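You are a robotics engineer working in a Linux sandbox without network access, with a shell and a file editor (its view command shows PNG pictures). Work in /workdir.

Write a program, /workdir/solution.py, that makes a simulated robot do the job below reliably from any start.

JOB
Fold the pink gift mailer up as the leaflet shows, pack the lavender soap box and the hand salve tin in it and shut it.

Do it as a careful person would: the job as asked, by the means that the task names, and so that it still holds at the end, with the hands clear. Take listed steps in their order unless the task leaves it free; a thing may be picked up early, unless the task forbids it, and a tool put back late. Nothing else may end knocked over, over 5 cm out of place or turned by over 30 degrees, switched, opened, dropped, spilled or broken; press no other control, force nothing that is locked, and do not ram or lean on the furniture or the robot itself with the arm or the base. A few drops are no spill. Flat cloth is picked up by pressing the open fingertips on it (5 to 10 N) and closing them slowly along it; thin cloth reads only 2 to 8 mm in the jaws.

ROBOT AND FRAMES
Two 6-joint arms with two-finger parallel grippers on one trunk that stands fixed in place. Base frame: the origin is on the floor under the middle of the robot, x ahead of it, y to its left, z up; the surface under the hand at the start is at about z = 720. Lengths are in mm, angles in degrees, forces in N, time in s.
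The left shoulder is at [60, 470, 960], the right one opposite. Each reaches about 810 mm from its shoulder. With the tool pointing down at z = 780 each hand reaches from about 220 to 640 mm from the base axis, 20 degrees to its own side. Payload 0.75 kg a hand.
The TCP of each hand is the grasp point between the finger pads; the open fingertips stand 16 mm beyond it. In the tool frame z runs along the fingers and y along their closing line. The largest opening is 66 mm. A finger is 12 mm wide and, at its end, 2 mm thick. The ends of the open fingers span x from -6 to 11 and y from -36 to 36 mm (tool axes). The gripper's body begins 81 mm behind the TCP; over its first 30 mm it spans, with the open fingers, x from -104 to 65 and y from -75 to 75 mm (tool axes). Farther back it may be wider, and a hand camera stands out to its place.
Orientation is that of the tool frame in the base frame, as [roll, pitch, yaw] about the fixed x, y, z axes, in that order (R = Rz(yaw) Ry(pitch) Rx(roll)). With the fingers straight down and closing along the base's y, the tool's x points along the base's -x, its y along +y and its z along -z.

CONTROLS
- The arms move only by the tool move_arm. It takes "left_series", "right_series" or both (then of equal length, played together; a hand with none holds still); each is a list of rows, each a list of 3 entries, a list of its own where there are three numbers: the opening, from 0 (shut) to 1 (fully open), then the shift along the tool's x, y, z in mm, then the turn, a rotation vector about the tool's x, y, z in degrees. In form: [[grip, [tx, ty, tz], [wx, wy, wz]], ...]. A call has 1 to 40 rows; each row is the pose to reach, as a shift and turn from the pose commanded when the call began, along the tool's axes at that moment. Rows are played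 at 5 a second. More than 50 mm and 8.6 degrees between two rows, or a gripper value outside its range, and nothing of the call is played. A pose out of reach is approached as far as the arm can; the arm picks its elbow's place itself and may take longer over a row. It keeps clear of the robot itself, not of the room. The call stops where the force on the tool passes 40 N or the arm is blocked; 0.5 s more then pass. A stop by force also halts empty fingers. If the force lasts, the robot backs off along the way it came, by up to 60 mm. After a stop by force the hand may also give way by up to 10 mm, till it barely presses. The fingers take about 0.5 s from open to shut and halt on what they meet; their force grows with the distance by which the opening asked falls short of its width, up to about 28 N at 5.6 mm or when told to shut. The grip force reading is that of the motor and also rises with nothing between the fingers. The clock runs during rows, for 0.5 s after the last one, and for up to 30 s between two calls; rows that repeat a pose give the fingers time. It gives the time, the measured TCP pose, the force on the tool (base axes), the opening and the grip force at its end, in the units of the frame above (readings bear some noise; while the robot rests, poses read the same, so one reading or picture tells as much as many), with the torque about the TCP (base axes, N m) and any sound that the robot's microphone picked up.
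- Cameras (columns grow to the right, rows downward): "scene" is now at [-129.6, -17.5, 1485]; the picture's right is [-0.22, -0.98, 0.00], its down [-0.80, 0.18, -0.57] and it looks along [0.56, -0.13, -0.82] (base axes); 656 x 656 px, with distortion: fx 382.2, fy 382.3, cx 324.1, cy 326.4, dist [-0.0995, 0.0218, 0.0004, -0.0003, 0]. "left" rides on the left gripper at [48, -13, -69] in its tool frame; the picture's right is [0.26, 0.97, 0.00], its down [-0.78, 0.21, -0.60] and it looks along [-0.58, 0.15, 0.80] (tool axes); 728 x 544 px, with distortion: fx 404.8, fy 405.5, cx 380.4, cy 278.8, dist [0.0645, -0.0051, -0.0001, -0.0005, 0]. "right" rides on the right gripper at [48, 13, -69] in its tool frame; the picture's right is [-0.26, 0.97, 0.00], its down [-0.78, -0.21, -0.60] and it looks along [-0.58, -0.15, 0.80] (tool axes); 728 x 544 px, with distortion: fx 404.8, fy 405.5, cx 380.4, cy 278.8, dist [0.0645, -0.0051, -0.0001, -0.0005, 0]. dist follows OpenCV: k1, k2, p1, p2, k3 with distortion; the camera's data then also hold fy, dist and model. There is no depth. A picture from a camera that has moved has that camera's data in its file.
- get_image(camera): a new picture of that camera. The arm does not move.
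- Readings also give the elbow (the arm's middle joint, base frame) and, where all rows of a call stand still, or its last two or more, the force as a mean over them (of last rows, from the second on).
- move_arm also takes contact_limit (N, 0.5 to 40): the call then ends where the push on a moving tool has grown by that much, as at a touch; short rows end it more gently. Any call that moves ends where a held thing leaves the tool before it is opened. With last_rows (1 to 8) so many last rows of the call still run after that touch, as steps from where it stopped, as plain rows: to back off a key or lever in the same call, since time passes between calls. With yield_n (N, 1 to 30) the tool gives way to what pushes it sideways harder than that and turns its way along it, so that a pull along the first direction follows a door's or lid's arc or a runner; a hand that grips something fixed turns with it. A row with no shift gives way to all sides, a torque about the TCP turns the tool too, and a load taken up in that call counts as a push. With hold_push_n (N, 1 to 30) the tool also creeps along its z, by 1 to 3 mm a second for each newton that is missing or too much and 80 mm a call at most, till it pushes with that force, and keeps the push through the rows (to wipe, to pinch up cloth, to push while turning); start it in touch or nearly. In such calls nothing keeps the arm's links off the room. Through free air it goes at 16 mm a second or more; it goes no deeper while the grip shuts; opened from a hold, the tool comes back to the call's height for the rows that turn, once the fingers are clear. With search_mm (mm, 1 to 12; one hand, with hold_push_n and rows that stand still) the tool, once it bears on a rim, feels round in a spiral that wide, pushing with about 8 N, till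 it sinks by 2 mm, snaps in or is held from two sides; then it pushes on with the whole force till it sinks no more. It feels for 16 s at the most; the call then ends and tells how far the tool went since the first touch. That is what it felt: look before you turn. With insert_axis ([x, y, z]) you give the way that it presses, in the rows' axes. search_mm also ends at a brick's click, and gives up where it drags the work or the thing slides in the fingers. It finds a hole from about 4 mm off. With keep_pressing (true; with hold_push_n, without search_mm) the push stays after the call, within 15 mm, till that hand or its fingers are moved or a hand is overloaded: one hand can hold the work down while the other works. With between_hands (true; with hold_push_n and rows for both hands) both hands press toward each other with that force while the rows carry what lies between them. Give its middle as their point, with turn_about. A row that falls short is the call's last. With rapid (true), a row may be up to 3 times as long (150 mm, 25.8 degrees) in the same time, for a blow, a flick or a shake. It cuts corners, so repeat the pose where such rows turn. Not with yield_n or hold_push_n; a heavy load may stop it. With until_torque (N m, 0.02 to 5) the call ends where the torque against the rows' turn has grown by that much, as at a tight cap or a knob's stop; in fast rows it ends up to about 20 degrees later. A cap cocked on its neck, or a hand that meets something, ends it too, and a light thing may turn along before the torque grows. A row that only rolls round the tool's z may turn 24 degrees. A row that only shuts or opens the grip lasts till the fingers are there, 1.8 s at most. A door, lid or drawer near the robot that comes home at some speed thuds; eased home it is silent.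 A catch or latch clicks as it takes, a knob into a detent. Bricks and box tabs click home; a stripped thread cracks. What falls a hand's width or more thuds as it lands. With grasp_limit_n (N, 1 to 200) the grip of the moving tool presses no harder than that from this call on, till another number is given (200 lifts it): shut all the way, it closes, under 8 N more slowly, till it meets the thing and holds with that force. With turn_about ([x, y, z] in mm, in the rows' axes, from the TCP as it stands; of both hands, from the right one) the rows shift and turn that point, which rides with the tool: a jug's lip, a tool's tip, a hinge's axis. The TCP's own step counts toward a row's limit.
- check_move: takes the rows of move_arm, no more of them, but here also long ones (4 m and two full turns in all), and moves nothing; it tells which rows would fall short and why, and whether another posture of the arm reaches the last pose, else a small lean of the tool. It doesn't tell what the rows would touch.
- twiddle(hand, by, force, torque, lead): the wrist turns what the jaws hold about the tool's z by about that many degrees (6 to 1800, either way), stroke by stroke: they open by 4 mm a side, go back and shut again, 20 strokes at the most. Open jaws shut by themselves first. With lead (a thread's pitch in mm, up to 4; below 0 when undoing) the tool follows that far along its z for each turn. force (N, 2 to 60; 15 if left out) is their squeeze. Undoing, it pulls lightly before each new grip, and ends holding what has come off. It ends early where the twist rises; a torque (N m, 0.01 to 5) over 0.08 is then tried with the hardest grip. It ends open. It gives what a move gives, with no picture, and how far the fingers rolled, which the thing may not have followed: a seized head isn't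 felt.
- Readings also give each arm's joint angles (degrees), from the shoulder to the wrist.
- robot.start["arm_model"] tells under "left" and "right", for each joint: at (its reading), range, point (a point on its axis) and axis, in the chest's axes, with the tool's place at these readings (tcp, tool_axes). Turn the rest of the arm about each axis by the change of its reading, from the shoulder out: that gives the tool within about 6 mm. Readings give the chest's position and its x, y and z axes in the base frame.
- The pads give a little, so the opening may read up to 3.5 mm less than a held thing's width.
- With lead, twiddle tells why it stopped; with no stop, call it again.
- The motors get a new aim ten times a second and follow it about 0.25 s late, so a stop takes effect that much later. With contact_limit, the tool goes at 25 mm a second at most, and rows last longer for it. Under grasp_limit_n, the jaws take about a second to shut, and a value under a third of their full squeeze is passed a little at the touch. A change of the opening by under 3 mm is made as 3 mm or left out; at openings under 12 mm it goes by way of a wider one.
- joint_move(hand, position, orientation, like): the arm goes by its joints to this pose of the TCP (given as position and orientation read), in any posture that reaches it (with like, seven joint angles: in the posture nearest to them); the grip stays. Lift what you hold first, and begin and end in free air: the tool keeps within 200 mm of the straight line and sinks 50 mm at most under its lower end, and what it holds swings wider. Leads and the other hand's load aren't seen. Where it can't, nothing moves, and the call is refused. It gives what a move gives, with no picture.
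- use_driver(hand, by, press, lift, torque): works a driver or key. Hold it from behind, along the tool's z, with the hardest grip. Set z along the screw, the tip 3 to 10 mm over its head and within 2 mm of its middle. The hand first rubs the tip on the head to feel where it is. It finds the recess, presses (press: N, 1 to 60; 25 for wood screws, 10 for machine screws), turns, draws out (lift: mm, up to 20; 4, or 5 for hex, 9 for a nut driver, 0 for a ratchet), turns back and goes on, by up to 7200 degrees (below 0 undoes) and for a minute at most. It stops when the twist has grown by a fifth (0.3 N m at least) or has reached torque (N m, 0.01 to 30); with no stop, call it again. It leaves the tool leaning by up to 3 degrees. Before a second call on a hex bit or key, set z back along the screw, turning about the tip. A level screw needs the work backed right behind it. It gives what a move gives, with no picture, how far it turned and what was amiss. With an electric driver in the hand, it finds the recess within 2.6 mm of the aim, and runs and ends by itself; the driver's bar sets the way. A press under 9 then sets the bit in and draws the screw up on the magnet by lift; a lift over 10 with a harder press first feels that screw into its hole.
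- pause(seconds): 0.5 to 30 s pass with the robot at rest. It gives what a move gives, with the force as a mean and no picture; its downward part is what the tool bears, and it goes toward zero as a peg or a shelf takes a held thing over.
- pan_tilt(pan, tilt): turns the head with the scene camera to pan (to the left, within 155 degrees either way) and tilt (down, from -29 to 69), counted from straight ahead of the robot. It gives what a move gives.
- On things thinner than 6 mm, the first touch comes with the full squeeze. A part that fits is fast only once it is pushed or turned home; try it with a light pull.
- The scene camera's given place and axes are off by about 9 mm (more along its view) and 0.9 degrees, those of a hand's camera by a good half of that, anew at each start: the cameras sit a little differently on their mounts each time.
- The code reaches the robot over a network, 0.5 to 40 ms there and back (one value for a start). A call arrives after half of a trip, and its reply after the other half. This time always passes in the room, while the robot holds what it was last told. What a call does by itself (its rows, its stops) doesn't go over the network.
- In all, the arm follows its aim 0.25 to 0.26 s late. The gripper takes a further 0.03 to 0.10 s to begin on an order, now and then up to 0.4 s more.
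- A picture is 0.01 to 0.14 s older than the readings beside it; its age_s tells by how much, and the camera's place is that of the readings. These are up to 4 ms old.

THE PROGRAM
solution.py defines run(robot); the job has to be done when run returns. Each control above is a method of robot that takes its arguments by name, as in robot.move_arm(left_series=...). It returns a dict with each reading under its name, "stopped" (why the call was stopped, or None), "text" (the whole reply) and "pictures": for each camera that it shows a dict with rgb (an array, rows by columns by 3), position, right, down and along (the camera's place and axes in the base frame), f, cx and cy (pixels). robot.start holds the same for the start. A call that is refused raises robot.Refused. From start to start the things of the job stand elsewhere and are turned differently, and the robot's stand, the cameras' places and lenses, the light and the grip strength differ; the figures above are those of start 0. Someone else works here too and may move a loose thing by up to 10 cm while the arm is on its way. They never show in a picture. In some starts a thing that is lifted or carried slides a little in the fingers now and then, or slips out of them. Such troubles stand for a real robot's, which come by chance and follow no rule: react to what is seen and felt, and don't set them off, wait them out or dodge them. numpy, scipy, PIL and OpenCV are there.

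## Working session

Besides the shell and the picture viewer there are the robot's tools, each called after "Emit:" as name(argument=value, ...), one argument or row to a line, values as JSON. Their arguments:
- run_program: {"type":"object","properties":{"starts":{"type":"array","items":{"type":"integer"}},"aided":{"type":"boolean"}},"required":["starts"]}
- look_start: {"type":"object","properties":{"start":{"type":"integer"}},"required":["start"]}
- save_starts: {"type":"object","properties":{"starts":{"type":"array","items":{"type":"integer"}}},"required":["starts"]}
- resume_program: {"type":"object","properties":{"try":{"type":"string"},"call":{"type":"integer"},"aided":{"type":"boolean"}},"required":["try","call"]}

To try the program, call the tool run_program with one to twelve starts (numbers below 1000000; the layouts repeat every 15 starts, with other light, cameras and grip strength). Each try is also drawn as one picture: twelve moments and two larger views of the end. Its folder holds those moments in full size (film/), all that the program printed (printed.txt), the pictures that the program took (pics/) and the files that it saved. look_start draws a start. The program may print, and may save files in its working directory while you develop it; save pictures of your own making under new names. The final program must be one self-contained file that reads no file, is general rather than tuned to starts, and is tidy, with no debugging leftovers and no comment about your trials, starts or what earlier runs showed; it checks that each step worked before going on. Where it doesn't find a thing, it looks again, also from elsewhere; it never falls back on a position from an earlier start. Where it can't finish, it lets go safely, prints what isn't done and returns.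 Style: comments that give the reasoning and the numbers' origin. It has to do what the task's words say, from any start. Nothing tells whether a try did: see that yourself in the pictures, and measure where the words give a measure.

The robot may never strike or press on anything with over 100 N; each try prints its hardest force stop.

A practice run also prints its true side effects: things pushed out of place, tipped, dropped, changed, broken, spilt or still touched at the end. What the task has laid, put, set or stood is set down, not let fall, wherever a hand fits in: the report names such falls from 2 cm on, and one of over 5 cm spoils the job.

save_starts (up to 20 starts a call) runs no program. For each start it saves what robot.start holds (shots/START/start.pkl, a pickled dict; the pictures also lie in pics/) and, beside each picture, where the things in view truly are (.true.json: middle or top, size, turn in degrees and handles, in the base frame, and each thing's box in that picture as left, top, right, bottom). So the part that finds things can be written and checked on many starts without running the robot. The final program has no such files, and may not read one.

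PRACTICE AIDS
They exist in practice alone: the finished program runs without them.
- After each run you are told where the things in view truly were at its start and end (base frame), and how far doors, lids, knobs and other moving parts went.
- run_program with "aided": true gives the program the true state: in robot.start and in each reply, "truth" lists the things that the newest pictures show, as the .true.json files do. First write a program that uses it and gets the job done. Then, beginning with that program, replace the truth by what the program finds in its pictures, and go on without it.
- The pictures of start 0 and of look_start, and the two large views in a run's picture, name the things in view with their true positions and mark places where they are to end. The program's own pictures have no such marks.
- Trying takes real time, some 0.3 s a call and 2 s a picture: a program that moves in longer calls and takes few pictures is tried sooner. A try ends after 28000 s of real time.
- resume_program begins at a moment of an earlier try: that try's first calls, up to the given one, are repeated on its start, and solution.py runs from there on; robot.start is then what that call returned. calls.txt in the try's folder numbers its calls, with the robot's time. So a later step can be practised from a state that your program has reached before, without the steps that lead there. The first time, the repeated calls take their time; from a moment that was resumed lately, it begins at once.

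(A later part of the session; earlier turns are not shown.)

```bash
cd /workdir && ls && wc -l src/*.py dev/*.py && cat src/a_geom.py src/b_arm.py
```

```text
dev
pics
runs
shots
solution.py
src
start0
   52 src/a_geom.py
  254 src/b_arm.py
  228 src/c_vision.py
   57 src/d_calib.py
   39 src/e_job.py
  282 src/f_fold.py
   53 dev/base.py
   14 dev/build.py
  111 dev/bundle.py
   22 dev/calfit.py
   53 dev/dry.py
   25 dev/e1.py
    2 dev/e10.py
   23 dev/e11.py
   30 dev/e12.py
   15 dev/e13.py
   11 dev/e14.py
    5 dev/e15.py
   12 dev/e2.py
   19 dev/e3.py
   20 dev/e4.py
    2 dev/e5.py
   20 dev/e6.py
   13 dev/e7.py
   25 dev/e8.py
    3 dev/e9.py
   31 dev/errmodel.py
   51 dev/geo.py
   70 dev/harness.py
   28 dev/kin.py
   38 dev/lib.py
   15 dev/mont.py
    8 dev/t1.py
   15 dev/vis0.py
 1646 total
import re

import cv2
import numpy as np
from scipy.ndimage import map_coordinates
from scipy.optimize import least_squares
from scipy.spatial.transform import Rotation

# ---------------------------------------------------------------- geometry

X, Y, Z = np.eye(3)


def vec(*xs):
    return np.array(xs, float)


def unit(v):
    return np.asarray(v, float) / np.linalg.norm(v)


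def sin(a):
    return np.sin(np.radians(a))


def cos(a):
    return np.cos(np.radians(a))


def rot(v):
    """Rotation matrix of a rotation vector in degrees."""
    return cv2.Rodrigues(np.radians(np.asarray(v, float)))[0]


def rotvec(R):
    return Rotation.from_matrix(R).as_rotvec(degrees=True)


def aim(z, y):
    """Tool frame with the fingers along z, closing as nearly along y as can be."""
    z = unit(z)
    y = unit(y - z * np.dot(y, z))
    return np.column_stack([np.cross(y, z), y, z])


DOWN = aim(-Z, Y)


class Failed(Exception):
    """A step of the job could not be done."""


# ---------------------------------------------------------------- the arms

# Link lengths and joint ranges are those of robot.start["arm_model"].
UPPER = vec(60, 0, 300)
FOREARM = 300.0
HAND = 199.8
RANGE = np.array([[-175, 175], [-104, 70], [2, 178], [-175, 175], [-105, 126], [-175, 175]], float)
FLANGE = np.array([[0, 0, 1], [0, 1, 0], [-1, 0, 0]], float)
# Friction leaves each joint this far (degrees) behind its aim, whichever way it last moved: so much
# when it bears nothing, and so much more for each N m.
BAND = vec(0.27, 0.1, 0.09, 0.22, 0.13, 0.42)
BAND_LOADED = vec(0, 0.097, 0.155, 0.15, 0.18, 0)
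# Degrees by which each joint sags for each N m of the arm's own weight.
SAG = vec(0, 0.165, 0.155, 0.6, 0.6, 0)
# Degrees by which each joint gives for each N m that a push on the fingers puts on it.
GIVE = vec(1.2, 0.24, 0.26, 1.5, 1.3, 1.5)
OPENING = 66.0
# Middle of the fingers' ends in the tool frame.
TIP = vec(2.5, 0, 16)


class Arm:
    """Kinematics of one arm, with the errors of its readings that calibration finds."""

    def __init__(self, name, reading):
        self.name = name
        self.side = 1.0 if name == "left" else -1.0
        self.shoulder = vec(60, 470 * self.side, 960)
        # Errors: joint zeros (6), shift (3) and lean (2) of the stand, shift and turn of the camera (6).
        self.errors = np.zeros(17)
        self.grip = 1.0
        self.way = np.zeros(6)
        self.push = np.zeros(3)
        self.bearing = np.zeros(3)
        self.read(reading)
        self.command = self.nominal(self.q)
        self.goal = self.pose()
        picture = reading["pictures"][name]
        p, R = self.command
        self.mount = R.T @ (picture["position"] - p), R.T @ axes_of(picture)

    def read(self, reading):
        # The pose is given more finely than the joint angles, so they are worked back from it.
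        near = np.array(reading[self.name + "_joint angles"], float)[[0, 1, 3, 4, 5, 6]]
        R = Rotation.from_euler("xyz", reading[self.name + "_orientation"], degrees=True).as_matrix()
        q = self.solve(np.array(reading[self.name + "_position"], float), R, near)
        self.q = near if q is None else q
        self.width = reading[self.name + "_gripper_width"]
        self.force = np.array(reading[self.name + "_wrist_force"], float)

    def nominal(self, q):
        s = self.side
        upper = rot(-s * q[0] * Z) @ rot(q[1] * Y)
        fore = upper @ rot((q[2] - 90) * Y)
        hand = fore @ rot(-s * q[3] * X) @ rot(q[4] * Y) @ rot(-s * q[5] * X)
        return self.shoulder + upper @ UPPER + fore[:, 0] * FOREARM + hand[:, 0] * HAND, hand @ FLANGE

    def solve(self, p, R, near):
        """Joint angles for a pose as read (elbow up), or None where it is out of reach.

        near: joint angles to keep close to, or the sign that the wrist's bend shall have."""
        s = self.side
        d = p - HAND * R[:, 2] - self.shoulder
        far, upper = np.linalg.norm(d), np.linalg.norm(UPPER)
        if far >= upper + FOREARM:
            return None
        crook = np.degrees(np.arctan2(UPPER[0], UPPER[2]))
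        at_shoulder = np.degrees(np.arccos((upper**2 + far**2 - FOREARM**2) / (2 * upper * far)))
        at_elbow = np.degrees(np.arccos((upper**2 + FOREARM**2 - far**2) / (2 * upper * FOREARM)))
        q0 = -s * np.degrees(np.arctan2(d[1], d[0]))
        q1 = 90 - np.degrees(np.arcsin(d[2] / far)) - at_shoulder - crook
        q2 = 180 + crook - at_elbow
        M = (rot(-s * q0 * Z) @ rot((q1 + q2 - 90) * Y)).T @ R @ FLANGE.T
        a, b, c = np.degrees([np.arctan2(M[1, 0], -M[2, 0]), np.arccos(np.clip(M[0, 0], -1, 1)),
                              np.arctan2(M[0, 1], M[0, 2])])
        both = [vec(q0, q1, q2, -s * a, b, -s * c),
                vec(q0, q1, q2, -s * a % 360 - 180, -b, -s * c % 360 - 180)]
        if np.isscalar(near):
            return both[int(near < 0)]
        return min(both, key=lambda q: np.abs(q - near).sum())

    def pose(self, q=None, errors=None):
        """Where the fingertips' middle truly is, and the tool's axes."""
        e = self.errors if errors is None else errors
        p, R = self.nominal((self.q if q is None else q) + e[:6])
        lean = rot([e[9], e[10], 0])
        return self.shoulder + e[6:9] + lean @ (p + R @ TIP - self.shoulder), lean @ R

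    def joints(self, tip, R, near):
        """The joint readings at which the fingertips truly are at this pose, or None."""
        e = self.errors
        back = rot([e[9], e[10], 0]).T
        q = self.solve(self.shoulder + back @ (tip - R @ TIP - self.shoulder - e[6:9]), back @ R, near)
        if q is None:
            return None
        q = q - e[:6]
        # An elbow under 20 degrees is all but stretched, and the friction offset could put it out of reach.
        inside = (q > RANGE[:, 0] + 1.5).all() and (q < RANGE[:, 1] - 1.5).all() and q[2] > 20
        return q if inside else None

    def camera(self, q=None, errors=None):
        e = self.errors if errors is None else errors
        tip, R = self.pose(q, e)
        return tip + R @ (self.mount[0] + e[11:14] - TIP), R @ rot(e[14:17]) @ self.mount[1]

    def torques(self, q, push):
        """Torques on the joints (N m): from the arm's weight, and from a force that pushes the fingertips."""
        s = self.side
        upper = rot(-s * q[0] * Z) @ rot(q[1] * Y)
        fore = upper @ rot((q[2] - 90) * Y)
        p, R = self.nominal(q)
        elbow, wrist = self.shoulder + upper @ UPPER, p - HAND * R[:, 2]
        pivots = np.array([self.shoulder, self.shoulder, elbow, wrist, wrist, wrist])
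        axes = np.array([-s * Z, upper[:, 1], upper[:, 1], -s * fore[:, 0], (fore @ rot(-s * q[3] * X))[:, 1],
                         -s * R[:, 2]])

        def of(force, at, joints):
            return 1e-3 * (np.cross(at - pivots, force) * axes).sum(1) * (np.arange(6) < joints)

        # Masses of the maker's links: upper arm, forearm, wrist and gripper.
        weight = (of(-7.75 * Z, 0.3 * self.shoulder + 0.7 * elbow, 2) + of(-7.16 * Z, 0.37 * elbow + 0.63 * wrist, 3)
                  + of(-1.13 * Z, wrist + 45 * R[:, 2], 5) + of(-5.89 * Z, p + R @ vec(-12, 0, -100), 6))
        return weight, of(push, p + R @ (TIP + self.bearing), 6)

    def lead(self, q, force):
        """How far the aim must lie from q for the arm to come to rest at q, pressing with this force."""
        weight, push = self.torques(q, -force)
        return self.way * (BAND + BAND_LOADED * np.abs(weight + push)) - SAG * weight - GIVE * push

    def row(self, q, grip):
        p0, R0 = self.command
        p, R = self.nominal(q)
        return [float(np.clip(grip, 0, 1)), (R0.T @ (p - p0)).tolist(), rotvec(R0.T @ R).tolist()]

    def aims(self, path):
        """Joint aims for a path of true poses, each led by the friction band."""
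        near = self.joints(*self.goal, self.q)
        near = self.q if near is None else near
        out = []
        for tip, R, grip, force in path:
            q = self.joints(tip, R, near)
            if q is None:
                raise Failed(f"the {self.name} hand cannot reach {np.round(tip)}")
            # The lead changes sides over 0.25 degrees of travel, so that a joint that stands is left alone.
            self.way = np.clip(self.way + (q - near) / 0.125, -1, 1)
            out.append((q + self.lead(q, force), grip))
            near = q
        return out


def between(a, b, n):
    """n poses on the straight way from pose a to pose b, b being the last."""
    turn = rotvec(a[1].T @ b[1])
    return [(a[0] + (b[0] - a[0]) * k / n, a[1] @ rot(turn * k / n)) for k in range(1, n + 1)]


def rows_for(a, b, step, turn):
    return max(1, int(np.ceil(max(np.linalg.norm(b[0] - a[0]) / step,
                                  np.linalg.norm(rotvec(a[1].T @ b[1])) / turn))))


class Hands:
    """Moves both arms along paths of true fingertip poses."""

    def __init__(self, robot):
        self.robot = robot
        self.left, self.right = self.arms = Arm("left", robot.start), Arm("right", robot.start)
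        self.reply = robot.start

    def take(self, reply):
        self.reply = reply
        for arm in self.arms:
            arm.read(reply)

    def set_joints(self, arm, q):
        """Joint move: it can bend the wrist the other way, and it fixes the commanded pose, which is never told."""
        p, R = arm.nominal(q)
        self.take(self.robot.joint_move(hand=arm.name, position=p.tolist(), like=np.insert(q, 2, 0).tolist(),
                                        orientation=Rotation.from_matrix(R).as_euler("xyz", degrees=True).tolist()))
        arm.aimed, arm.command, arm.goal = q, (p, R), arm.pose(q)

    def send(self, aims, **options):
        """Plays joint aims (with the grip) for one or both arms; steps too long for a row are split."""
        last = {arm: arm.aimed for arm in aims}
        rows = {arm: [] for arm in aims}
        for k in range(max(len(a) for a in aims.values())):
            now = {arm: a[min(k, len(a) - 1)] for arm, a in aims.items()}
            n = max(rows_for(arm.nominal(last[arm]), arm.nominal(q), 47, 8.2) for arm, (q, _) in now.items())
            for arm, (q, grip) in now.items():
                rows[arm] += [(last[arm] + (q - last[arm]) * i / n, grip) for i in range(1, n + 1)]
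                last[arm] = q
        done = 0
        while done < len(rows[arm]):
            series = {arm.name + "_series": [arm.row(*r) for r in a[done:done + 40]] for arm, a in rows.items()}
            self.take(self.robot.move_arm(**series, **options))
            why = self.reply["stopped"]
            row = re.search(r"row (\d+)", why or "")
            done = min(done + (int(row[1]) if row else 40), len(rows[arm]))
            for arm, a in rows.items():
                arm.aimed, arm.grip = a[done - 1]
                # After a stop the robot takes the measured pose as the commanded one.
                if why:
                    arm.aimed = arm.q
                arm.command = arm.nominal(arm.aimed)
            for arm in aims:
                if f"{arm.name} hand out of reach" in self.reply["text"]:
                    self.set_joints(arm, arm.q + arm.lead(arm.q, np.zeros(3)))
                    why = f"the {arm.name} hand fell short"
            # Card that slides out from between the fingers counts as a lost hold, but is no reason to stop.
            if why and "left the tool" not in why:
                for arm in aims:
                    arm.goal, arm.push = arm.pose(), np.zeros(3)
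                raise Failed("a move was stopped: " + why)

    def play(self, paths, **options):
        """paths: for each arm a list of (tip, axes, grip), one a row."""
        aims = {arm: arm.aims(path) for arm, path in paths.items()}
        for arm, path in paths.items():
            arm.goal, arm.push = path[-1][:2], path[-1][3]
        self.send(aims, **options)

    def path(self, arm, stops, step=35.0, turn=7.0):
        """Rows through stops (tip, axes, grip, force to press with); None keeps what went before."""
        out, pose, grip, push = [], arm.goal, arm.grip, arm.push
        for stop in stops:
            tip, R, g, f = (tuple(stop) + (None,) * 4)[:4]
            to = (pose[0] if tip is None else np.asarray(tip, float), pose[1] if R is None else R)
            f = push if f is None else f * np.ones(3)
            n = max(rows_for(pose, to, step, turn), int(np.linalg.norm(f - push) / 5))
            if g is not None and abs(g - grip) > 0.05:
                n = max(n, 3)
            grip = grip if g is None else g
            out += [(p, A, grip, push + (f - push) * (k + 1) / n) for k, (p, A) in enumerate(between(pose, to, n))]
            pose, push = to, f
        return out

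    def go(self, arm, *stops, step=35.0, turn=7.0, **options):
        self.play({arm: self.path(arm, stops, step, turn)}, **options)

    def both(self, left, right, step=35.0, turn=7.0):
        self.play({arm: self.path(arm, stops, step, turn) for arm, stops in zip(self.arms, (left, right))})

    def swing(self, arm, tip, R, grip=None):
        """Rows to a pose by way of the joints, which never leaves their ranges."""
        start = arm.joints(*arm.goal, arm.q)
        start = arm.q if start is None else start
        end = arm.joints(tip, R, np.sign(start[4]))
        if end is None:
            raise Failed(f"the {arm.name} hand cannot reach {np.round(tip)}")
        n = int(np.abs(end - start).max() / 7) + 1
        return [(*arm.pose(start + (end - start) * k / n), arm.grip if grip is None else grip, np.zeros(3))
                for k in range(1, n + 1)]
```

```bash
cd /workdir && cat src/f_fold.py
```

```text
WORK = (392.0, 15.0, -90.0)


def spring(angle, length):
    """Torque (N mm) of a crease of this length while it is folded to this angle."""
    return 0.0138 * length * min(angle, 12 + 0.44 * (angle - 12))


class Folder(Job):
    def tool(self, toward_wrist, closing, camera):
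        """Tool frame from directions in the mailer's frame; the camera comes on the side given."""
        m = self.mailer
        R = aim(-m.way(*toward_wrist), m.way(*closing))
        return R if R[:, 0] @ m.way(*camera) > 0 else R @ rot(180 * Z)

    def reach(self, arm, tip, R, grip, off):
        """Rows that swing the hand to tip + off, then go straight on to tip."""
        rows = self.swing(arm, tip + off, R, grip)
        return rows + [(p, A, grip, np.zeros(3)) for p, A in between(rows[-1], (tip, R), rows_for(rows[-1], (tip, R), 25, 7))]

    def press(self, arm, u, v, R, grip=0.0, force=17.0, above=60):
        """Hold the mailer down with the fingertips at (u, v)."""
        spot = self.mailer.at(u, v, CARD + sink(R, grip))
        self.play({arm: self.reach(arm, spot + 6 * Z, R, grip, above * Z)})
        self.go(arm, (spot,), (None, None, None, -6 * Z), step=3)
        tip, A = arm.pose()
        if grip:
            # Both fingertips are to bear alike, so a slant of the line between them is taken out.
            R = rot(np.degrees(A[2, 1]) * unit(np.cross(Z, A[:, 1]))) @ R
        self.go(arm, (vec(*spot[:2], tip[2]), R, None, -force * Z), step=3)
        print(f"   press {arm.name} h {tip[2] - spot[2]:.1f} slant {66 * A[2, 1]:.1f} -> {66 * arm.pose()[1][2, 1]:.1f} F {arm.force}")

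    def let_go(self, arm, *stops):
        self.go(arm, (None, None, None, 0), (arm.goal[0] + 10 * Z,), *stops)

    def drag(self, x, y, yaw):
        """Slide the mailer to this place under the fingertips of both hands."""
        m = self.mailer
        spots = {arm: (-130 * arm.side, 0) for arm in self.arms}
        tools = {arm: attitude(arm, 25, np.interp(m.at(*spots[arm])[0], (220, 330), (30, 5)), 0) for arm in self.arms}
        def tip(arm, m, lift=0.0):
            return m.at(*spots[arm], CARD + sink(tools[arm], 0) + lift)
        self.play({arm: self.reach(arm, tip(arm, m, 6), tools[arm], 0.0, vec(0, 50 * arm.side, 80)) for arm in self.arms})
        self.both(*[[(tip(arm, m),), (None, None, None, -7 * Z)] for arm in self.arms], step=3)
        landed = {arm: m.R.T @ (arm.pose()[0] - m.at(0, 0)) for arm in self.arms}
        spots = {arm: landed[arm][:2] for arm in self.arms}
        for _ in range(2):
            n = int(max(np.hypot(x - m.x, y - m.y) / 6, abs(yaw - m.yaw) / 3)) + 1
            steps = [Mailer(m.x + (x - m.x) * k / n, m.y + (y - m.y) * k / n, m.yaw + (yaw - m.yaw) * k / n)
                     for k in range(n + 1)]
            self.play({arm: [(tip(arm, b), tools[arm], 0.0, -7 * Z + 2.5 * unit(tip(arm, b) - tip(arm, a)))
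                             for a, b in zip(steps, steps[1:])] for arm in self.arms})
            left, right = (arm.pose()[0] for arm in self.arms)
            d, e = right - left, landed[self.right] - landed[self.left]
            turned = np.degrees(np.arctan2(d[1], d[0]) - np.arctan2(e[1], e[0]))
            m = Mailer(*(left + right - rot(turned * Z) @ sum(landed.values()))[:2] / 2, turned, m.folds)
            print("drag", m.x, m.y, m.yaw, self.left.force, self.right.force)
            if np.hypot(x - m.x, y - m.y) < 3 and abs(yaw - m.yaw) < 1.5:
                break
        self.mailer = m
        self.both(*[[(tip(arm, m), None, None, 0), (tip(arm, m, 10),), (tip(arm, m, 80) + 50 * arm.side * Y,)]
                    for arm in self.arms])

    def nail(self, out, lean, camera, opening=OPENING, aside=(0, 0)):
        """Tool frame that leans out over an edge, and the way from the outer finger's inner corner to the tips' middle."""
        o = vec(*out, 0)
        R = self.tool(o * sin(lean) + Z * cos(lean) + vec(*aside, 0), o * cos(lean) - Z * sin(lean), camera)
        return R, -np.sign(R[:, 1] @ self.mailer.way(*o)) * R[:, 1] * opening / 2

    def turn(self, arm, edge, out, radius, camera, top, lean=15.0, opening=OPENING, length=58.0):
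        """Fold a started panel over with the flat inside of a finger."""
        m = self.mailer
        o = m.way(*out, 0)
        hinge = m.at(*edge, CARD / 2) - radius * o
        def at(a, radial=0.0):
            tilt = np.interp(a, (90, 150), (lean, 25))
            gap = np.interp(a, (60, 100), (opening, min(opening, 32)))
            R, nail = self.nail(out, tilt, camera, gap)
            ray, normal = o * cos(a) + Z * sin(a), Z * cos(a) - o * sin(a)
            depth = np.interp(a, (9, 45, 75), (7.5, 8, 15))
            along = o * sin(tilt) + Z * cos(tilt) if a < 90 - tilt else ray
            tip = hinge + radius * ray - CARD / 2 * normal - depth * along + nail
            return tip, R, gap / OPENING, spring(a, length) / (radius - depth) * normal - radial * ray
        foot = m.at(*edge, 1.5) + self.nail(out, lean, camera, opening)[1]
        self.go(arm, (foot + 4 * o,), (foot - 2 * o, None, None, -3 * o), (), step=5)
        self.go(arm, *[at(a, np.interp(a, (20, 45), (2.5, 0))) for a in (12, 15, 20, 25, *np.arange(32, top, 8), top)], step=10)
        return at

    def hold_flap(self, arm):
        """Hold the mailer by the flat side wall on this hand's side; open fingers keep it from turning."""
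        s = -arm.side
        self.press(arm, 153 * s, 0, self.tool((0.68 * s, 0, 0.73), (0, 1, 0), (s, 0, -1)), 1.0, 20)

    def bend_wrist(self, arm, tip, R, sign):
        q = arm.joints(tip, R, sign)
        if q is None:
            raise Failed(f"the {arm.name} hand cannot reach {np.round(tip)}")
        self.set_joints(arm, q)

    def raise_back(self):
        m, arm, other = self.mailer, self.right, self.left
        self.nip(arm, (144.9, 86), (1, 0), (0, -1, 0), 30, (0, -0.12))
        self.go(arm, (arm.goal[0] + vec(0, -120, 120),))
        self.press(other, -20, 40, self.tool((-0.6, -0.1, 0.8), (0, 1, 0), (-1, 0, -1)))
        self.update()
        m = self.mailer
        def grasp(m, wall, under=0.0, back=0.0, ear=None):
            ear = np.interp(wall, (12, 100, 155), (50, 0, -55)) if ear is None else ear
            R, t = m.folded({"back": wall, "right back ear": ear}).frame("right back ear")
            d = vec(cos(30), sin(30), 0)
            return t + R @ (vec(112, 90, CARD / 2 + under) + back * d), aim(-R @ d, R @ Z)
        R = grasp(m, 12)[1]
        lower = -np.sign(R[2, 1]) * R[:, 1] * 0.5 * OPENING / 2
        low = m.at(112, 90, 3.5)
        d = m.way(cos(15), sin(15), 0)
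        start = low + 45 * d - lower
        self.bend_wrist(arm, start + vec(-30, -90, 140), R, -1)
        self.play({arm: self.reach(arm, start + 5 * Z, R, 0.5, 50 * Z)})
        self.go(arm, (start,), (start - 15 * d, None, None, -2 * d), (start - 22 * d + 4 * Z,), step=4)
        T(self, "under", arm, expect={"right back ear": 20})
        self.go(arm, (low - lower + 5 * Z, None, None, 0), step=6)
        T(self, "in", arm, expect={"right back ear": 45})
        self.go(arm, (grasp(m, 4, 8)[0], None, 0.3), (*grasp(m, 12), 0.0), (None, None, 0.0), step=4)
        T(self, "pinched", arm, other, expect={"right back ear": 50, "back": 12})
        self.let_go(other, (other.goal[0] + m.way(-0.5, 0, 1) * 40,))
        self.hold_flap(other)
        self.go(arm, *[grasp(m, a) for a in range(20, 101, 10)], step=8)
        to = Mailer(*WORK)
        self.go(other, (None, None, None, -5 * Z))
        spot, R = m.R.T @ (other.goal[0] - m.at(0, 0)), m.R.T @ other.goal[1]
        steps = m.toward(to, 6)
        self.both([(b.at(*spot), b.R @ R, None, -5 * Z + 3 * X) for b in steps], [grasp(b, 100) for b in steps])
        self.go(other, (other.pose()[0], None, None, 0), (None, None, None, -15 * Z))
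        self.mailer = to
        self.update()
        m = self.mailer
        T(self, f"carried {m.x:.0f} {m.y:.0f} {m.yaw:.0f}", arm, other, expect={"back": 100})
        self.go(arm, *[grasp(m, a) for a in (110, 120, 130, 140, 150, 155)], step=6)
        T(self, "rolled", arm, pic=True, expect={"back": 155, "right back ear": -55})
        for f in (8, 15, 22, 22):
            self.go(arm, (None, None, None, -f * Z), (), (), ())
            T(self, f"pressed {f}", arm, expect={"back": 155, "right back ear": -55})
        self.go(arm, (None, None, None, 0), *[grasp(m, a) for a in range(140, 99, -10)], grasp(m, 86, ear=5), step=10)
        self.go(arm, (None, None, 0.5), grasp(m, 86, 0, 60, 5))
        self.go(arm, (arm.goal[0] + vec(0, -60, 100),))
        self.bend_wrist(arm, *self.home(arm)[:2], 1)
        self.update()
        T(self, "released", arm, pic=True, expect={"back": 85})

    def raise_front(self):
        arm, other, m = self.right, self.left, self.mailer
        self.nip(arm, (30, -121.9), (0, -1), (-1, 0, 0), 32)
        R, nail = self.nail((0, -1), 12, (-1, 0, 0))
        self.go(arm, (m.at(-40, -127, 22) + nail, R), (m.at(-40, -127, 12) + nail, R))
        push = self.turn(arm, (-40, -121.9), (0, -1), 62.8, (-1, 0, 0), 60, 12, length=180)
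        T(self, "60", arm, other, expect={"front": 60})
        self.go(arm, *[push(a) for a in (*range(68, 140, 8), 143)], step=10)
        T(self, "143", arm, expect={"front": 143})
        for f in (12, 20, 24, 24):
            self.go(arm, (push(152)[0], None, None, -f * Z), (), (), ())
            T(self, f"pressed {f}", arm, expect={"front": 152})
        self.go(arm, *[(*push(a)[:3], 0) for a in (145, 130, 110, 90, 72)], (m.at(-30, -68, 100),), step=15)
        self.go(arm, (m.at(120, -60, 130),), (m.at(220, -30, 130),))
        self.update()
        T(self, "front", arm, other, pic=True, expect={"front": 87})

    def poke(self, R, panel, u, v, folds, force=0.0, gap=0.0):
        """The stop at which the shut fingertips touch a panel's outer face at (u, v) when it is folded so."""
        A, t = self.mailer.folded(folds).frame(panel)
        n = A[:, 2]
        return t + A @ vec(u, v, 0) - n * (6 * abs(n @ R[:, 0]) + 2 * abs(n @ R[:, 1]) + gap), R, 0.0, force * n

    def fold_ear(self, arm, wall, top=155):
        s, e = -arm.side, 1 if wall == "back" else -1
        ear = f"{arm.name} {wall} ear"
        def at(a, r, h, force=1.0):
            k = np.interp(a, (45, 135), (0, 1))
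            b = k * (28 if e > 0 else -17)
            R = self.tool((s * cos(b), -sin(b), 1), (s * sin(b), cos(b), -0.45 * k * (e > 0)), (-s, 0, 1))
            tip, *rest = self.poke(R, ear, s * (89.75 + r), e * 77, {ear: a}, force * spring(max(a, 0), 58) / r)
            return vec(*tip[:2], TABLE + h), *rest
        out = self.mailer.way(s, 0, 0)
        start, R = at(0, 47, 14)[:2]
        start = start + self.mailer.way(0, e, 0) * 32
        self.play({arm: self.reach(arm, start + 25 * out + 15 * Z, R, 0.0, 25 * Z)})
        sweep = [at(a, np.interp(a, (0, 45, 90, top), (47, 43, 35, 42)), 14)
                 for a in (*range(0, top, 15), top)]
        self.go(arm, (start,), *sweep[:4], step=12)
        T(self, "45", arm, expect={ear: 45})
        self.go(arm, *sweep[4:8], step=12)
        T(self, "105", arm, expect={ear: 105})
        self.go(arm, *sweep[8:], step=12)
        T(self, ear, arm, expect={ear: top}, pic=True)
        back = [at(a, r, 14, 0) for a, r in ((135, 43), (115, 45), (95, 47), (75, 48))]
        self.go(arm, *back, (back[-1][0] + 20 * out,), (back[-1][0] + 55 * out + 20 * Z,), step=15)
        self.mailer = self.mailer.folded({ear: 80})
        self.update()
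        T(self, "left", arm, expect={ear: 80})

    def fold_ears(self):
        for arm, other in (self.right, self.left), (self.left, self.right):
            if arm is self.left:
                self.hold_flap(other)
            self.update()
            self.fold_ear(arm, "back")
            self.fold_ear(arm, "front")
            self.let_go(other, (other.goal[0] + self.mailer.way(-other.side, 0, 1) * 70,))
        self.update()
        T(self, "ears")

    def nip(self, arm, edge, out, camera, tilt=34, aside=(0, 0)):
        """Start a flat panel's crease: one fingertip stands behind the crease, the other squeezes the cut edge."""
        m = self.mailer
        o = m.way(*out, 0)
        heel = m.at(*edge, CARD + 6 * np.hypot(*aside)) - OPENING * o
        def at(lean, off=0.0, up=0.0):
            R, nail = self.nail(out, lean, camera, aside=aside)
            return heel - nail + off * o + up * Z, R
        tip, R = at(4.5, 5, 8)
        self.play({arm: self.reach(arm, tip, R, 1.0, 50 * Z)})
        # At 4.5 degrees the outer fingertip hangs 5.2 mm below the inner one, which so clears the card.
        self.go(arm, at(4.5, 5, 2.2), (*at(4.5, -1, 2.2), None, -1.5 * o), (), step=3)
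        arm.bearing = R.T @ (heel - at(4.5)[0])
        self.go(arm, at(2.2, -1), (None, None, None, -15 * Z - 0.5 * o), step=3)
        self.go(arm, (None, None, 0.0), (), (), at(1.6, -1), (), (), grasp_limit_n=6.5)
        T(self, "nipped", arm)
        self.go(arm, *[at(a, -1) for a in (1, 0.3, -0.5, -2, -4, *np.arange(-8, -tilt, -6), -tilt)])
        T(self, "tilted", arm)
        self.go(arm, (None, None, 1.0), (None, None, None, 0), at(-tilt, 5, 8), at(0, 7, 25), grasp_limit_n=200)
        arm.bearing = np.zeros(3)

    def hold_floor(self, arm):
        s = -arm.side
        self.press(arm, 10 * s, -14, self.tool((0.48 * s, -0.07, 0.87), (0, 1, 0), (-s, 0, 1)), above=90)

    def roll_wall(self, arm, other):
        s, m, name = -arm.side, self.mailer, arm.name
        self.nip(arm, (224.1 * s, -8), (s, 0), (0, 1, 0), 30)
        self.go(arm, (arm.goal[0] + m.way(s, 0, 1) * 80,))
        self.hold_floor(other)
        def at(u, w, lean, front=0.0, opening=0.0, force=(0, 0)):
            """The inner fingertip at (u, w)."""
            closing = vec(s * cos(lean), 0, -sin(lean))
            R = self.tool((s * sin(lean) * cos(front), -sin(front), cos(lean) * cos(front)), closing, (0, -1, 0))
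            return (m.at(s * u, np.interp(u, (120, 200), (-20, -5)), w) + m.way(*closing) * opening / 2, R, opening / OPENING,
                    m.R @ vec(s * force[0], 0, force[1]))
        self.play({arm: self.reach(arm, *at(232, 8, 45)[:3], 40 * Z)})
        self.go(arm, at(230, 2, 45), at(220, 2, 45, force=(-2.5, 0)), at(218, 10, 45, force=(-2.5, 0.4)), at(213, 22, 45, force=(-2, 0.4)), step=4)
        T(self, "under", arm, expect={f"{name} inner": 20, f"{name} outer": 7})
        self.go(arm, at(200, 34, 45, force=(-1, 0.5)), at(180, 50, 45, 0, 15, (-1, 0.5)), at(150, 68, 45, 0, 30, (-1, 0)), step=8)
        T(self, "rising", arm, other, expect={f"{name} inner": 15, f"{name} top": 15, f"{name} outer": 45}, pic=True)
        self.go(arm, at(130, 79, 45, 0, 40), at(108, 85, 45, 0, 45), at(90, 87, 45, 0, 45), step=8)
        def curl(c):
            top = min(90, 0.57 * c)
            folds = {f"{name} outer": 90, f"{name} top": top, f"{name} inner": c - top}
            r, lean = np.interp(c, (48, 90, 135, 180), (22, 28, 33, 39)), np.interp(c, (48, 90, 135, 170), (45, 35, 15, 0))
            u, _, w = m.R.T @ (m.folded(folds).on(f"{name} inner", s * (163.1 + r), 0) - m.at(0, 0))
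            return at(s * u, w, lean, np.interp(c, (95, 135), (0, 14)), max((94.55 - s * u) / cos(lean), np.interp(c, (48, 90), (44, 0)))), folds
        for cs in ((55, 70), (80, 90), (105, 120), (135,), (150, 165), (175,)):
            self.go(arm, *[curl(c)[0] for c in cs], step=6)
            T(self, f"curl {cs[-1]}", arm, expect=curl(cs[-1])[1], pic=cs[-1] in (90, 135, 175))
            if cs[-1] == 135:
                self.let_go(other, (other.goal[0] + 80 * Z,), (other.goal[0] + m.way(-s, 0, 0.8) * 180,))
        self.go(arm, (None, None, 0.0), (), ())
        T(self, "squeezed", arm)
        for f in (8, 16):
            self.go(arm, (None, None, None, -f * Z), (), ())
            T(self, f"down {f}", arm)
        self.go(arm, (None, None, None, 0), (None, None, 0.4), (arm.goal[0] + 90 * Z,))
        T(self, "rolled", arm)

    def update(self):
        self.scene()
        if self.robot.truth:
            self.mailer = true_mailer(self)


def sink(R, grip):
    """How far the lowest corner of the fingers' ends lies below their middle."""
    return 6 * abs(R[2, 0]) + (grip * OPENING / 2 + 2) * abs(R[2, 1])
```

```bash
cd /workdir && cat src/c_vision.py src/d_calib.py src/e_job.py
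```

```text
# ---------------------------------------------------------------- pictures


def axes_of(picture):
    u, _, vt = np.linalg.svd(np.column_stack([picture["right"], picture["down"], picture["along"]]))
    return u @ vt


class View:
    """A picture with its camera's pose and the colour maps that the fits use."""

    def __init__(self, picture, pose=None):
        self.rgb = np.asarray(picture["rgb"])
        self.f = vec(picture["f"], picture.get("fy", picture["f"]))
        self.c = vec(picture["cx"], picture["cy"])
        self.dist = np.array(picture.get("dist", np.zeros(5)), float)
        self.pose = pose or (np.array(picture["position"], float), axes_of(picture))
        smooth = cv2.GaussianBlur(self.rgb.astype(np.float32), (0, 0), 0.8)
        r, g, b = np.moveaxis(smooth, -1, 0)
        # The card has about as much blue as green; wood and bamboo have far less.
        self.blue = b
        self.pink = ((b > 0.9 * g) & (r > 1.15 * g) & (r > 110)).astype(np.uint8)
        # Wide dark areas are the robot; the card's dark cut edges are too thin to count.
        dark = cv2.morphologyEx((smooth.max(-1) < 85).astype(np.uint8), cv2.MORPH_OPEN, np.ones((11, 11)))
        self.hidden = cv2.dilate(dark, np.ones((11, 11)))
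        self.hidden[:4] = self.hidden[-4:] = self.hidden[:, :4] = self.hidden[:, -4:] = 1

    def project(self, points, pose=None):
        C, R = pose or self.pose
        P = (points - C) @ R
        xy = P[..., :2] / np.maximum(P[..., 2:], 1e-3)
        x, y = xy[..., 0], xy[..., 1]
        k1, k2, p1, p2 = self.dist[:4]
        r = np.minimum(x * x + y * y, 3.0)
        k = 1 + k1 * r + k2 * r * r
        bent = np.stack([x * k + 2 * p1 * x * y + p2 * (r + 2 * x * x),
                         y * k + 2 * p2 * x * y + p1 * (r + 2 * y * y)], -1)
        return bent * self.f + self.c

    def on_plane(self, pixels, z):
        K = np.array([[self.f[0], 0, self.c[0]], [0, self.f[1], self.c[1]], [0, 0, 1]])
        xy = cv2.undistortPoints(np.asarray(pixels, float).reshape(-1, 1, 2), K, self.dist).reshape(-1, 2)
        C, R = self.pose
        rays = np.column_stack([xy, np.ones(len(xy))]) @ R.T
        return C + rays * ((z - C[2]) / rays[:, 2:])

    def sample(self, image, pixels, order=0, outside=0):
        return map_coordinates(image, [pixels[..., 1], pixels[..., 0]], order=order, cval=outside)

    def find_edges(self, points, along, outward, reach):
        """For points on the card's outline: where the pink ends, within reach pixels across the edge."""
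        at = self.project(points)
        t = self.project(points + 0.5 * along) - at
        n = np.stack([t[:, 1], -t[:, 0]], 1) / (np.linalg.norm(t, axis=1, keepdims=True) + 1e-9)
        n *= np.sign(((self.project(points + 0.5 * outward) - at) * n).sum(1, keepdims=True))
        s = np.arange(-reach - 3, reach + 3.01, 0.5)
        line = at[:, None] + n[:, None] * s[:, None]
        blue, hidden = self.sample(self.blue, line, 1), self.sample(self.hidden, line, outside=1)
        drop = np.zeros_like(blue)
        drop[:, 6:-6] = (blue[:, 4:-8] - blue[:, 8:-4]) * self.sample(self.pink, line)[:, :-12]
        drop[hidden > 0] = 0
        i, j = np.arange(len(at)), np.clip((drop * np.exp(-0.5 * (s / reach) ** 2)).argmax(1), 1, len(s) - 2)
        before, peak, after = drop[i, j - 1], drop[i, j], drop[i, j + 1]
        finer = np.clip(0.5 * (before - after) / (before - 2 * peak + after - 1e-6), -1, 1)
        seen = (hidden[:, len(s) // 2] == 0) & ((points - self.pose[0]) @ self.pose[1][:, 2] > 20)
        return seen, seen & (peak > 22), at + n * (s[j] + 0.5 * finer)[:, None], n


# ---------------------------------------------------------------- the mailer

TABLE = 720.0
CARD = 2.7
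# The die line in the mailer's own frame (mm): origin in the middle of the floor, u to the right,
# v toward the lid. Each panel: parent, a point on its crease, the crease's axis, and its outline,
# anticlockwise. Panels of the left side are mirror images of those of the right.
EAR = [(89.75, 62.3), (141, 62.3), (144.8, 66.4), (144.9, 104), (119.7, 118), (89.75, 120)]
HALF = {
    "back ear": ("back", (89.75, 0), -Y, EAR),
    "front ear": ("front", (89.75, 0), -Y, [(u, -v) for u, v in EAR[::-1]]),
    "outer": ("floor", (93.2, 0), -Y, [(93.2, -60.4), (156.3, -60.4), (156.3, 60.4), (93.2, 60.4)]),
    "top": ("outer", (156.3, 0), -Y, [(156.3, -56.6), (163.1, -56.3), (163.1, 56.3), (156.3, 56.6)]),
    "inner": ("top", (163.1, 0), -Y, [(163.1, -56.3), (224.1, -53.4), (224.1, 53.4), (163.1, 56.3)]),
    "wing": ("lid", (81.7, 0), -Y, [(81.7, 124), (96.1, 127.8), (108, 135.8), (117.9, 146.1), (127.3, 158.8),
                                    (136, 173.3), (136.1, 211.4), (81.7, 230.6)]),
}
PANELS = {
    "floor": (None, (0, 0), X, [(-93.2, -59.1), (93.2, -59.1), (93.2, 59.1), (-93.2, 59.1)]),
    "front": ("floor", (0, -59.1), -X, [(-89.75, -121.9), (-11, -121.9), (-7.5, -114), (0, -111), (7.5, -114),
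                                        (11, -121.9), (89.75, -121.9), (89.75, -59.1), (-89.75, -59.1)]),
    "back": ("floor", (0, 59.1), X, [(-89.75, 59.1), (89.75, 59.1), (89.75, 122.1), (-89.75, 122.1)]),
    "lid": ("back", (0, 122.1), X, [(-81.7, 122.1), (81.7, 122.1), (81.7, 236.6), (-81.7, 236.6)]),
    "tuck": ("lid", (0, 236.6), X, [(-77.5, 236.6), (77.5, 236.6), (77.5, 276.5), (71.4, 287.6), (60.1, 293.8),
                                    (-60.1, 293.8), (-71.4, 287.6), (-77.5, 276.5)]),
}
for _side, _s in (("right", 1), ("left", -1)):
    for _name, (_parent, _at, _axis, _outline) in HALF.items():
        PANELS[f"{_side} {_name}"] = (f"{_side} {_parent}" if _parent in HALF else _parent, (_s * _at[0], 0),
                                      _s * _axis, [(_s * u, v) for u, v in _outline[::_s]])
SLOTS = [[(a * 86.65 + du, b * 31 + dv) for du, dv in ((-2.15, -12.3), (-2.15, 12.3), (2.15, 12.3), (2.15, -12.3))]
         for a in (1, -1) for b in (1, -1)]


def inside_blank(points):
    return np.array([any(cv2.pointPolygonTest(np.float32(p[3]), (float(u), float(v)), False) >= 0
                         for p in PANELS.values()) for u, v in points])


def cut_edges(spacing=3.5):
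    """Points along the blank's cut edges: panel, place, direction along the edge and out of the card."""
    out = []
    for name, outline in [(n, p[3]) for n, p in PANELS.items()] + [("floor", s) for s in SLOTS]:
        for a, b in zip(outline, outline[1:] + outline[:1]):
            a, d = vec(*a, 0), vec(*b, 0) - vec(*a, 0)
            count = int(np.linalg.norm(d) / spacing)
            normal = np.cross(unit(d), Z)
            for k in range(count):
                p = a + d * (k + 1) / (count + 1)
                on_tab = abs(p[0]) > 224 and 17 < abs(p[1]) < 45
                if not on_tab and (outline in SLOTS or not inside_blank([(p + normal)[:2]])[0]):
                    out.append((name, p, unit(d), normal))
    return [np.array(column) for column in zip(*out)]


EDGE_PANEL, EDGE_AT, EDGE_ALONG, EDGE_OUT = cut_edges()


class Mailer:
    """Where the mailer lies and how far each crease is folded (degrees)."""

    def __init__(self, x, y, yaw, folds=None):
        self.x, self.y, self.yaw = x, y, yaw
        self.folds = dict.fromkeys(list(PANELS)[1:], 0.0) | (folds or {})
        self.R = rot(yaw * Z)

    def at(self, u, v, w=0.0):
        return vec(self.x, self.y, TABLE) + self.R @ vec(u, v, w)

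    def frame(self, panel):
        """Turn and shift that take a panel's points from the die line to where they are now."""
        parent, (u, v), axis, _ = PANELS[panel]
        if parent is None:
            return self.R, self.at(0, 0)
        R, t = self.frame(parent)
        turn, pivot = rot(self.folds[panel] * axis), vec(u, v, CARD / 2)
        return R @ turn, t + R @ (pivot - turn @ pivot)

    def on(self, panel, u, v, w=0.0):
        R, t = self.frame(panel)
        return t + R @ vec(u, v, w)

    def folded(self, folds):
        return Mailer(self.x, self.y, self.yaw, self.folds | folds)

    def toward(self, to, step):
        """Places on the way to another, about step mm apart at the side walls."""
        d = vec(to.x - self.x, to.y - self.y, to.yaw - self.yaw)
        n = int(max(np.hypot(*d[:2]), 2 * abs(d[2])) / step) + 1
        return [Mailer(*(vec(self.x, self.y, self.yaw) + d * k / n), self.folds) for k in range(1, n + 1)]

    def way(self, u, v, w):
        return self.R @ unit([u, v, w])

    def flat_edges(self):
        return (EDGE_AT + CARD * Z) @ self.R.T + self.at(0, 0), EDGE_ALONG @ self.R.T, EDGE_OUT @ self.R.T


def outline_score(view, points, outward, margin):
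    """How well pink lies inside these edge points and not outside them."""
    score = 0
    for sign in (1, -1):
        pixels = view.project(points - sign * margin * outward)
        score = score + sign * ((view.sample(view.pink, pixels) - 0.5)
                                * (1 - view.sample(view.hidden, pixels, outside=1))).sum(-1)
    return score


def search_flat(view, around, shifts, turns, margin):
    """The best of a grid of places for the flat blank."""
    grid = np.array([(dx, dy, 0) for dx in shifts for dy in shifts], float)
    best = -np.inf, None
    for turn in turns:
        points, _, outward = Mailer(around.x, around.y, around.yaw + turn).flat_edges()
        scores = outline_score(view, points[::4] + grid[:, None], outward[::4], margin)
        k = scores.argmax()
        if scores[k] > best[0]:
            best = scores[k], Mailer(around.x + grid[k, 0], around.y + grid[k, 1], around.yaw + turn)
    return best[1]


def fit_camera(view, mailer, reaches):
    """Moves the view's camera till the flat blank's outline fits; gives the count of edge points that agree."""
    points, along, outward = mailer.flat_edges()
    for reach in reaches:
        seen, found, edge, n = view.find_edges(points, along, outward, reach)
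        if found.sum() < 40:
            return 0
        C, R = view.pose

        def misses(x):
            pixels = view.project(points[found], (C + x[:3], rot(x[3:]) @ R))
            return np.r_[((pixels - edge[found]) * n[found]).sum(1), 0.02 * x[:3], 0.1 * x[3:]]

        fit = least_squares(misses, np.zeros(6), loss="cauchy", f_scale=reach / 4)
        view.pose = C + fit.x[:3], rot(fit.x[3:]) @ R
    good = (np.abs(fit.fun[:-6]) < 0.7).sum()
    return good if good > 0.6 * seen.sum() else 0


def locate_camera(view, mailer, span=40):
    """The camera's true pose from a picture of the flat blank, starting from the pose that it has."""
    seeming = search_flat(view, mailer, np.arange(-span, span + 1, span / 8), np.linspace(-1, 1, 7) * span / 6, 4)
    turn = mailer.R @ seeming.R.T
    view.pose = mailer.at(0, 0) + turn @ (view.pose[0] - seeming.at(0, 0)), turn @ view.pose[1]
    return fit_camera(view, mailer, (14, 12, 10, 8, 5, 3, 3))


def find_blank(view):
    """Rough place of the flat blank anywhere in a picture."""
    rows, columns = np.nonzero(cv2.morphologyEx(view.pink, cv2.MORPH_OPEN, np.ones((7, 7))))
    spots = view.on_plane(np.column_stack([columns, rows])[::20], TABLE + CARD) if len(rows) else np.zeros((0, 3))
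    spots = spots[np.linalg.norm(spots[:, :2], axis=1) < 800]
    if len(spots) < 100:
        return None
    mailer = Mailer(*np.median(spots[:, :2], axis=0), 0.0)
    mailer = search_flat(view, mailer, np.arange(-135, 136, 9), np.arange(-180, 180, 5), 9)
    return search_flat(view, mailer, np.arange(-12, 13, 3), np.arange(-5, 5.1, 1), 5)


# ---------------------------------------------------------------- calibration

# How large each of an arm's errors is likely to be (degrees and mm), in the order of Arm.errors.
ERROR_SIZES = vec(1, 1, 1, 2.5, 1.5, 1.5, 4, 4, 3, 0.3, 0.3, 3.5, 3.5, 3.5, 0.35, 0.35, 0.35)
# Hand attitudes from which the blank is viewed: lean toward the other arm, lean toward the robot,
# roll. They spread over the attitudes that the job uses, so that every joint's error shows.
SURVEY = [(20, 20, 0), (10, 25, -55), (45, 15, -30), (50, -10, 30), (40, 25, 70), (20, -10, 130), (-5, 0, 90),
          (0, 5, 30)]
# Corners of the gripper's rail, cameras and wrist, in the tool frame.
BODY = np.array([(x, y, z) for x in (-37, 33) for y in (-77, 77) for z in (-77, -103)]
                + [(67, y, z) for y in (-25, 25) for z in (-72, -97)]
                + [(x, y, z) for x, z in ((-120, -120), (-96, -93), (-75, -142)) for y in (-32, 32)]
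                + [(x, y, -200) for x in (-40, 40) for y in (-30, 30)], float)
# The deck that carries the arms ends at x = 160 and z = 822; the robot keeps 13 mm more away from it.
DECK_X, DECK_Z = 180.0, 840.0


def attitude(arm, inward, back, roll):
    return rot(-arm.side * inward * X) @ rot(back * Y) @ rot(-arm.side * roll * Z) @ DOWN


def clear_of_deck(tip, R):
    points = tip + (BODY - TIP) @ R.T
    return not ((points[:, 0] < DECK_X + 5) & (points[:, 2] < DECK_Z + 10)).any()


def viewpoint(arm, target, R, distance):
    """Fingertip place from which the hand's camera sees target in its picture's free upper middle."""
    ray = R @ arm.mount[1] @ unit([0, -0.15, 1])
    return target - distance * ray - R @ (arm.mount[0] - TIP)


def fit_errors(arms, shots, mailer):
    """Fits the arms' errors and the blank's place to shots: (arm, joints, camera pose in the mailer's frame)."""
    def unpack(x):
        return dict(zip(arms, x[3:].reshape(-1, 17))), Mailer(*x[:3])

    def misses(x):
        errors, m = unpack(x)
        out = []
        for arm, q, (C, R) in shots:
            tip, (c, A) = arm.pose(q, errors[arm])[0], arm.camera(q, errors[arm])
            turn = m.R @ R @ A.T
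            # The miss is taken at the fingertips, where it matters; a picture is good to 0.3 mm and 0.08 degrees.
            out += [(m.at(*C) + turn @ (tip - c) - tip) / 0.3, rotvec(turn) / 0.08]
        return np.concatenate(out + [e / ERROR_SIZES for e in errors.values()])

    start = np.concatenate([[mailer.x, mailer.y, mailer.yaw]] + [arm.errors for arm in arms])
    fit = least_squares(misses, start, loss="soft_l1", f_scale=3.0, x_scale="jac", max_nfev=30)
    errors, mailer = unpack(fit.x)
    for arm in arms:
        q = arm.joints(*arm.goal, arm.q)
        arm.errors = errors[arm]
        arm.goal = arm.pose(q)
    return mailer, 0.3 * np.linalg.norm(fit.fun[:6 * len(shots)].reshape(-1, 6)[:, :3], axis=1)


class Job(Hands):
    def look(self, arm):
        return View(self.robot.get_image(camera=arm.name)["pictures"][arm.name], arm.camera())

    def scene(self):
        return View(self.robot.get_image(camera="scene")["pictures"]["scene"])

    def home(self, arm):
        return vec(330, 300 * arm.side, 930), DOWN, 1.0

    def calibrate(self):
        for arm in self.arms:
            self.set_joints(arm, arm.q)
        self.both([self.home(self.left)], [self.home(self.right)])
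        self.mailer = find_blank(self.scene())
        shots = []
        for arm in self.arms:
            for angles in SURVEY:
                R = attitude(arm, *angles)
                for distance in (230, 260, 290):
                    tip = viewpoint(arm, self.mailer.at(0, 20), R, distance)
                    if tip[2] > 790 and clear_of_deck(tip, R) and arm.joints(tip, R, arm.q) is not None:
                        break
                else:
                    print("no view", angles)
                    continue
                self.go(arm, (tip, R))
                view = self.look(arm)
                good = locate_camera(view, self.mailer)
                if good > 100:
                    m = self.mailer
                    shots.append((arm, arm.q, (m.R.T @ (view.pose[0] - m.at(0, 0)), m.R.T @ view.pose[1])))
                else:
                    print("bad view", angles, good)
            self.go(arm, self.home(arm))
        self.mailer, misses = fit_errors(self.arms, shots, self.mailer)
        print("calibrated", misses.round(1), self.left.errors.round(1), self.right.errors.round(1))
```

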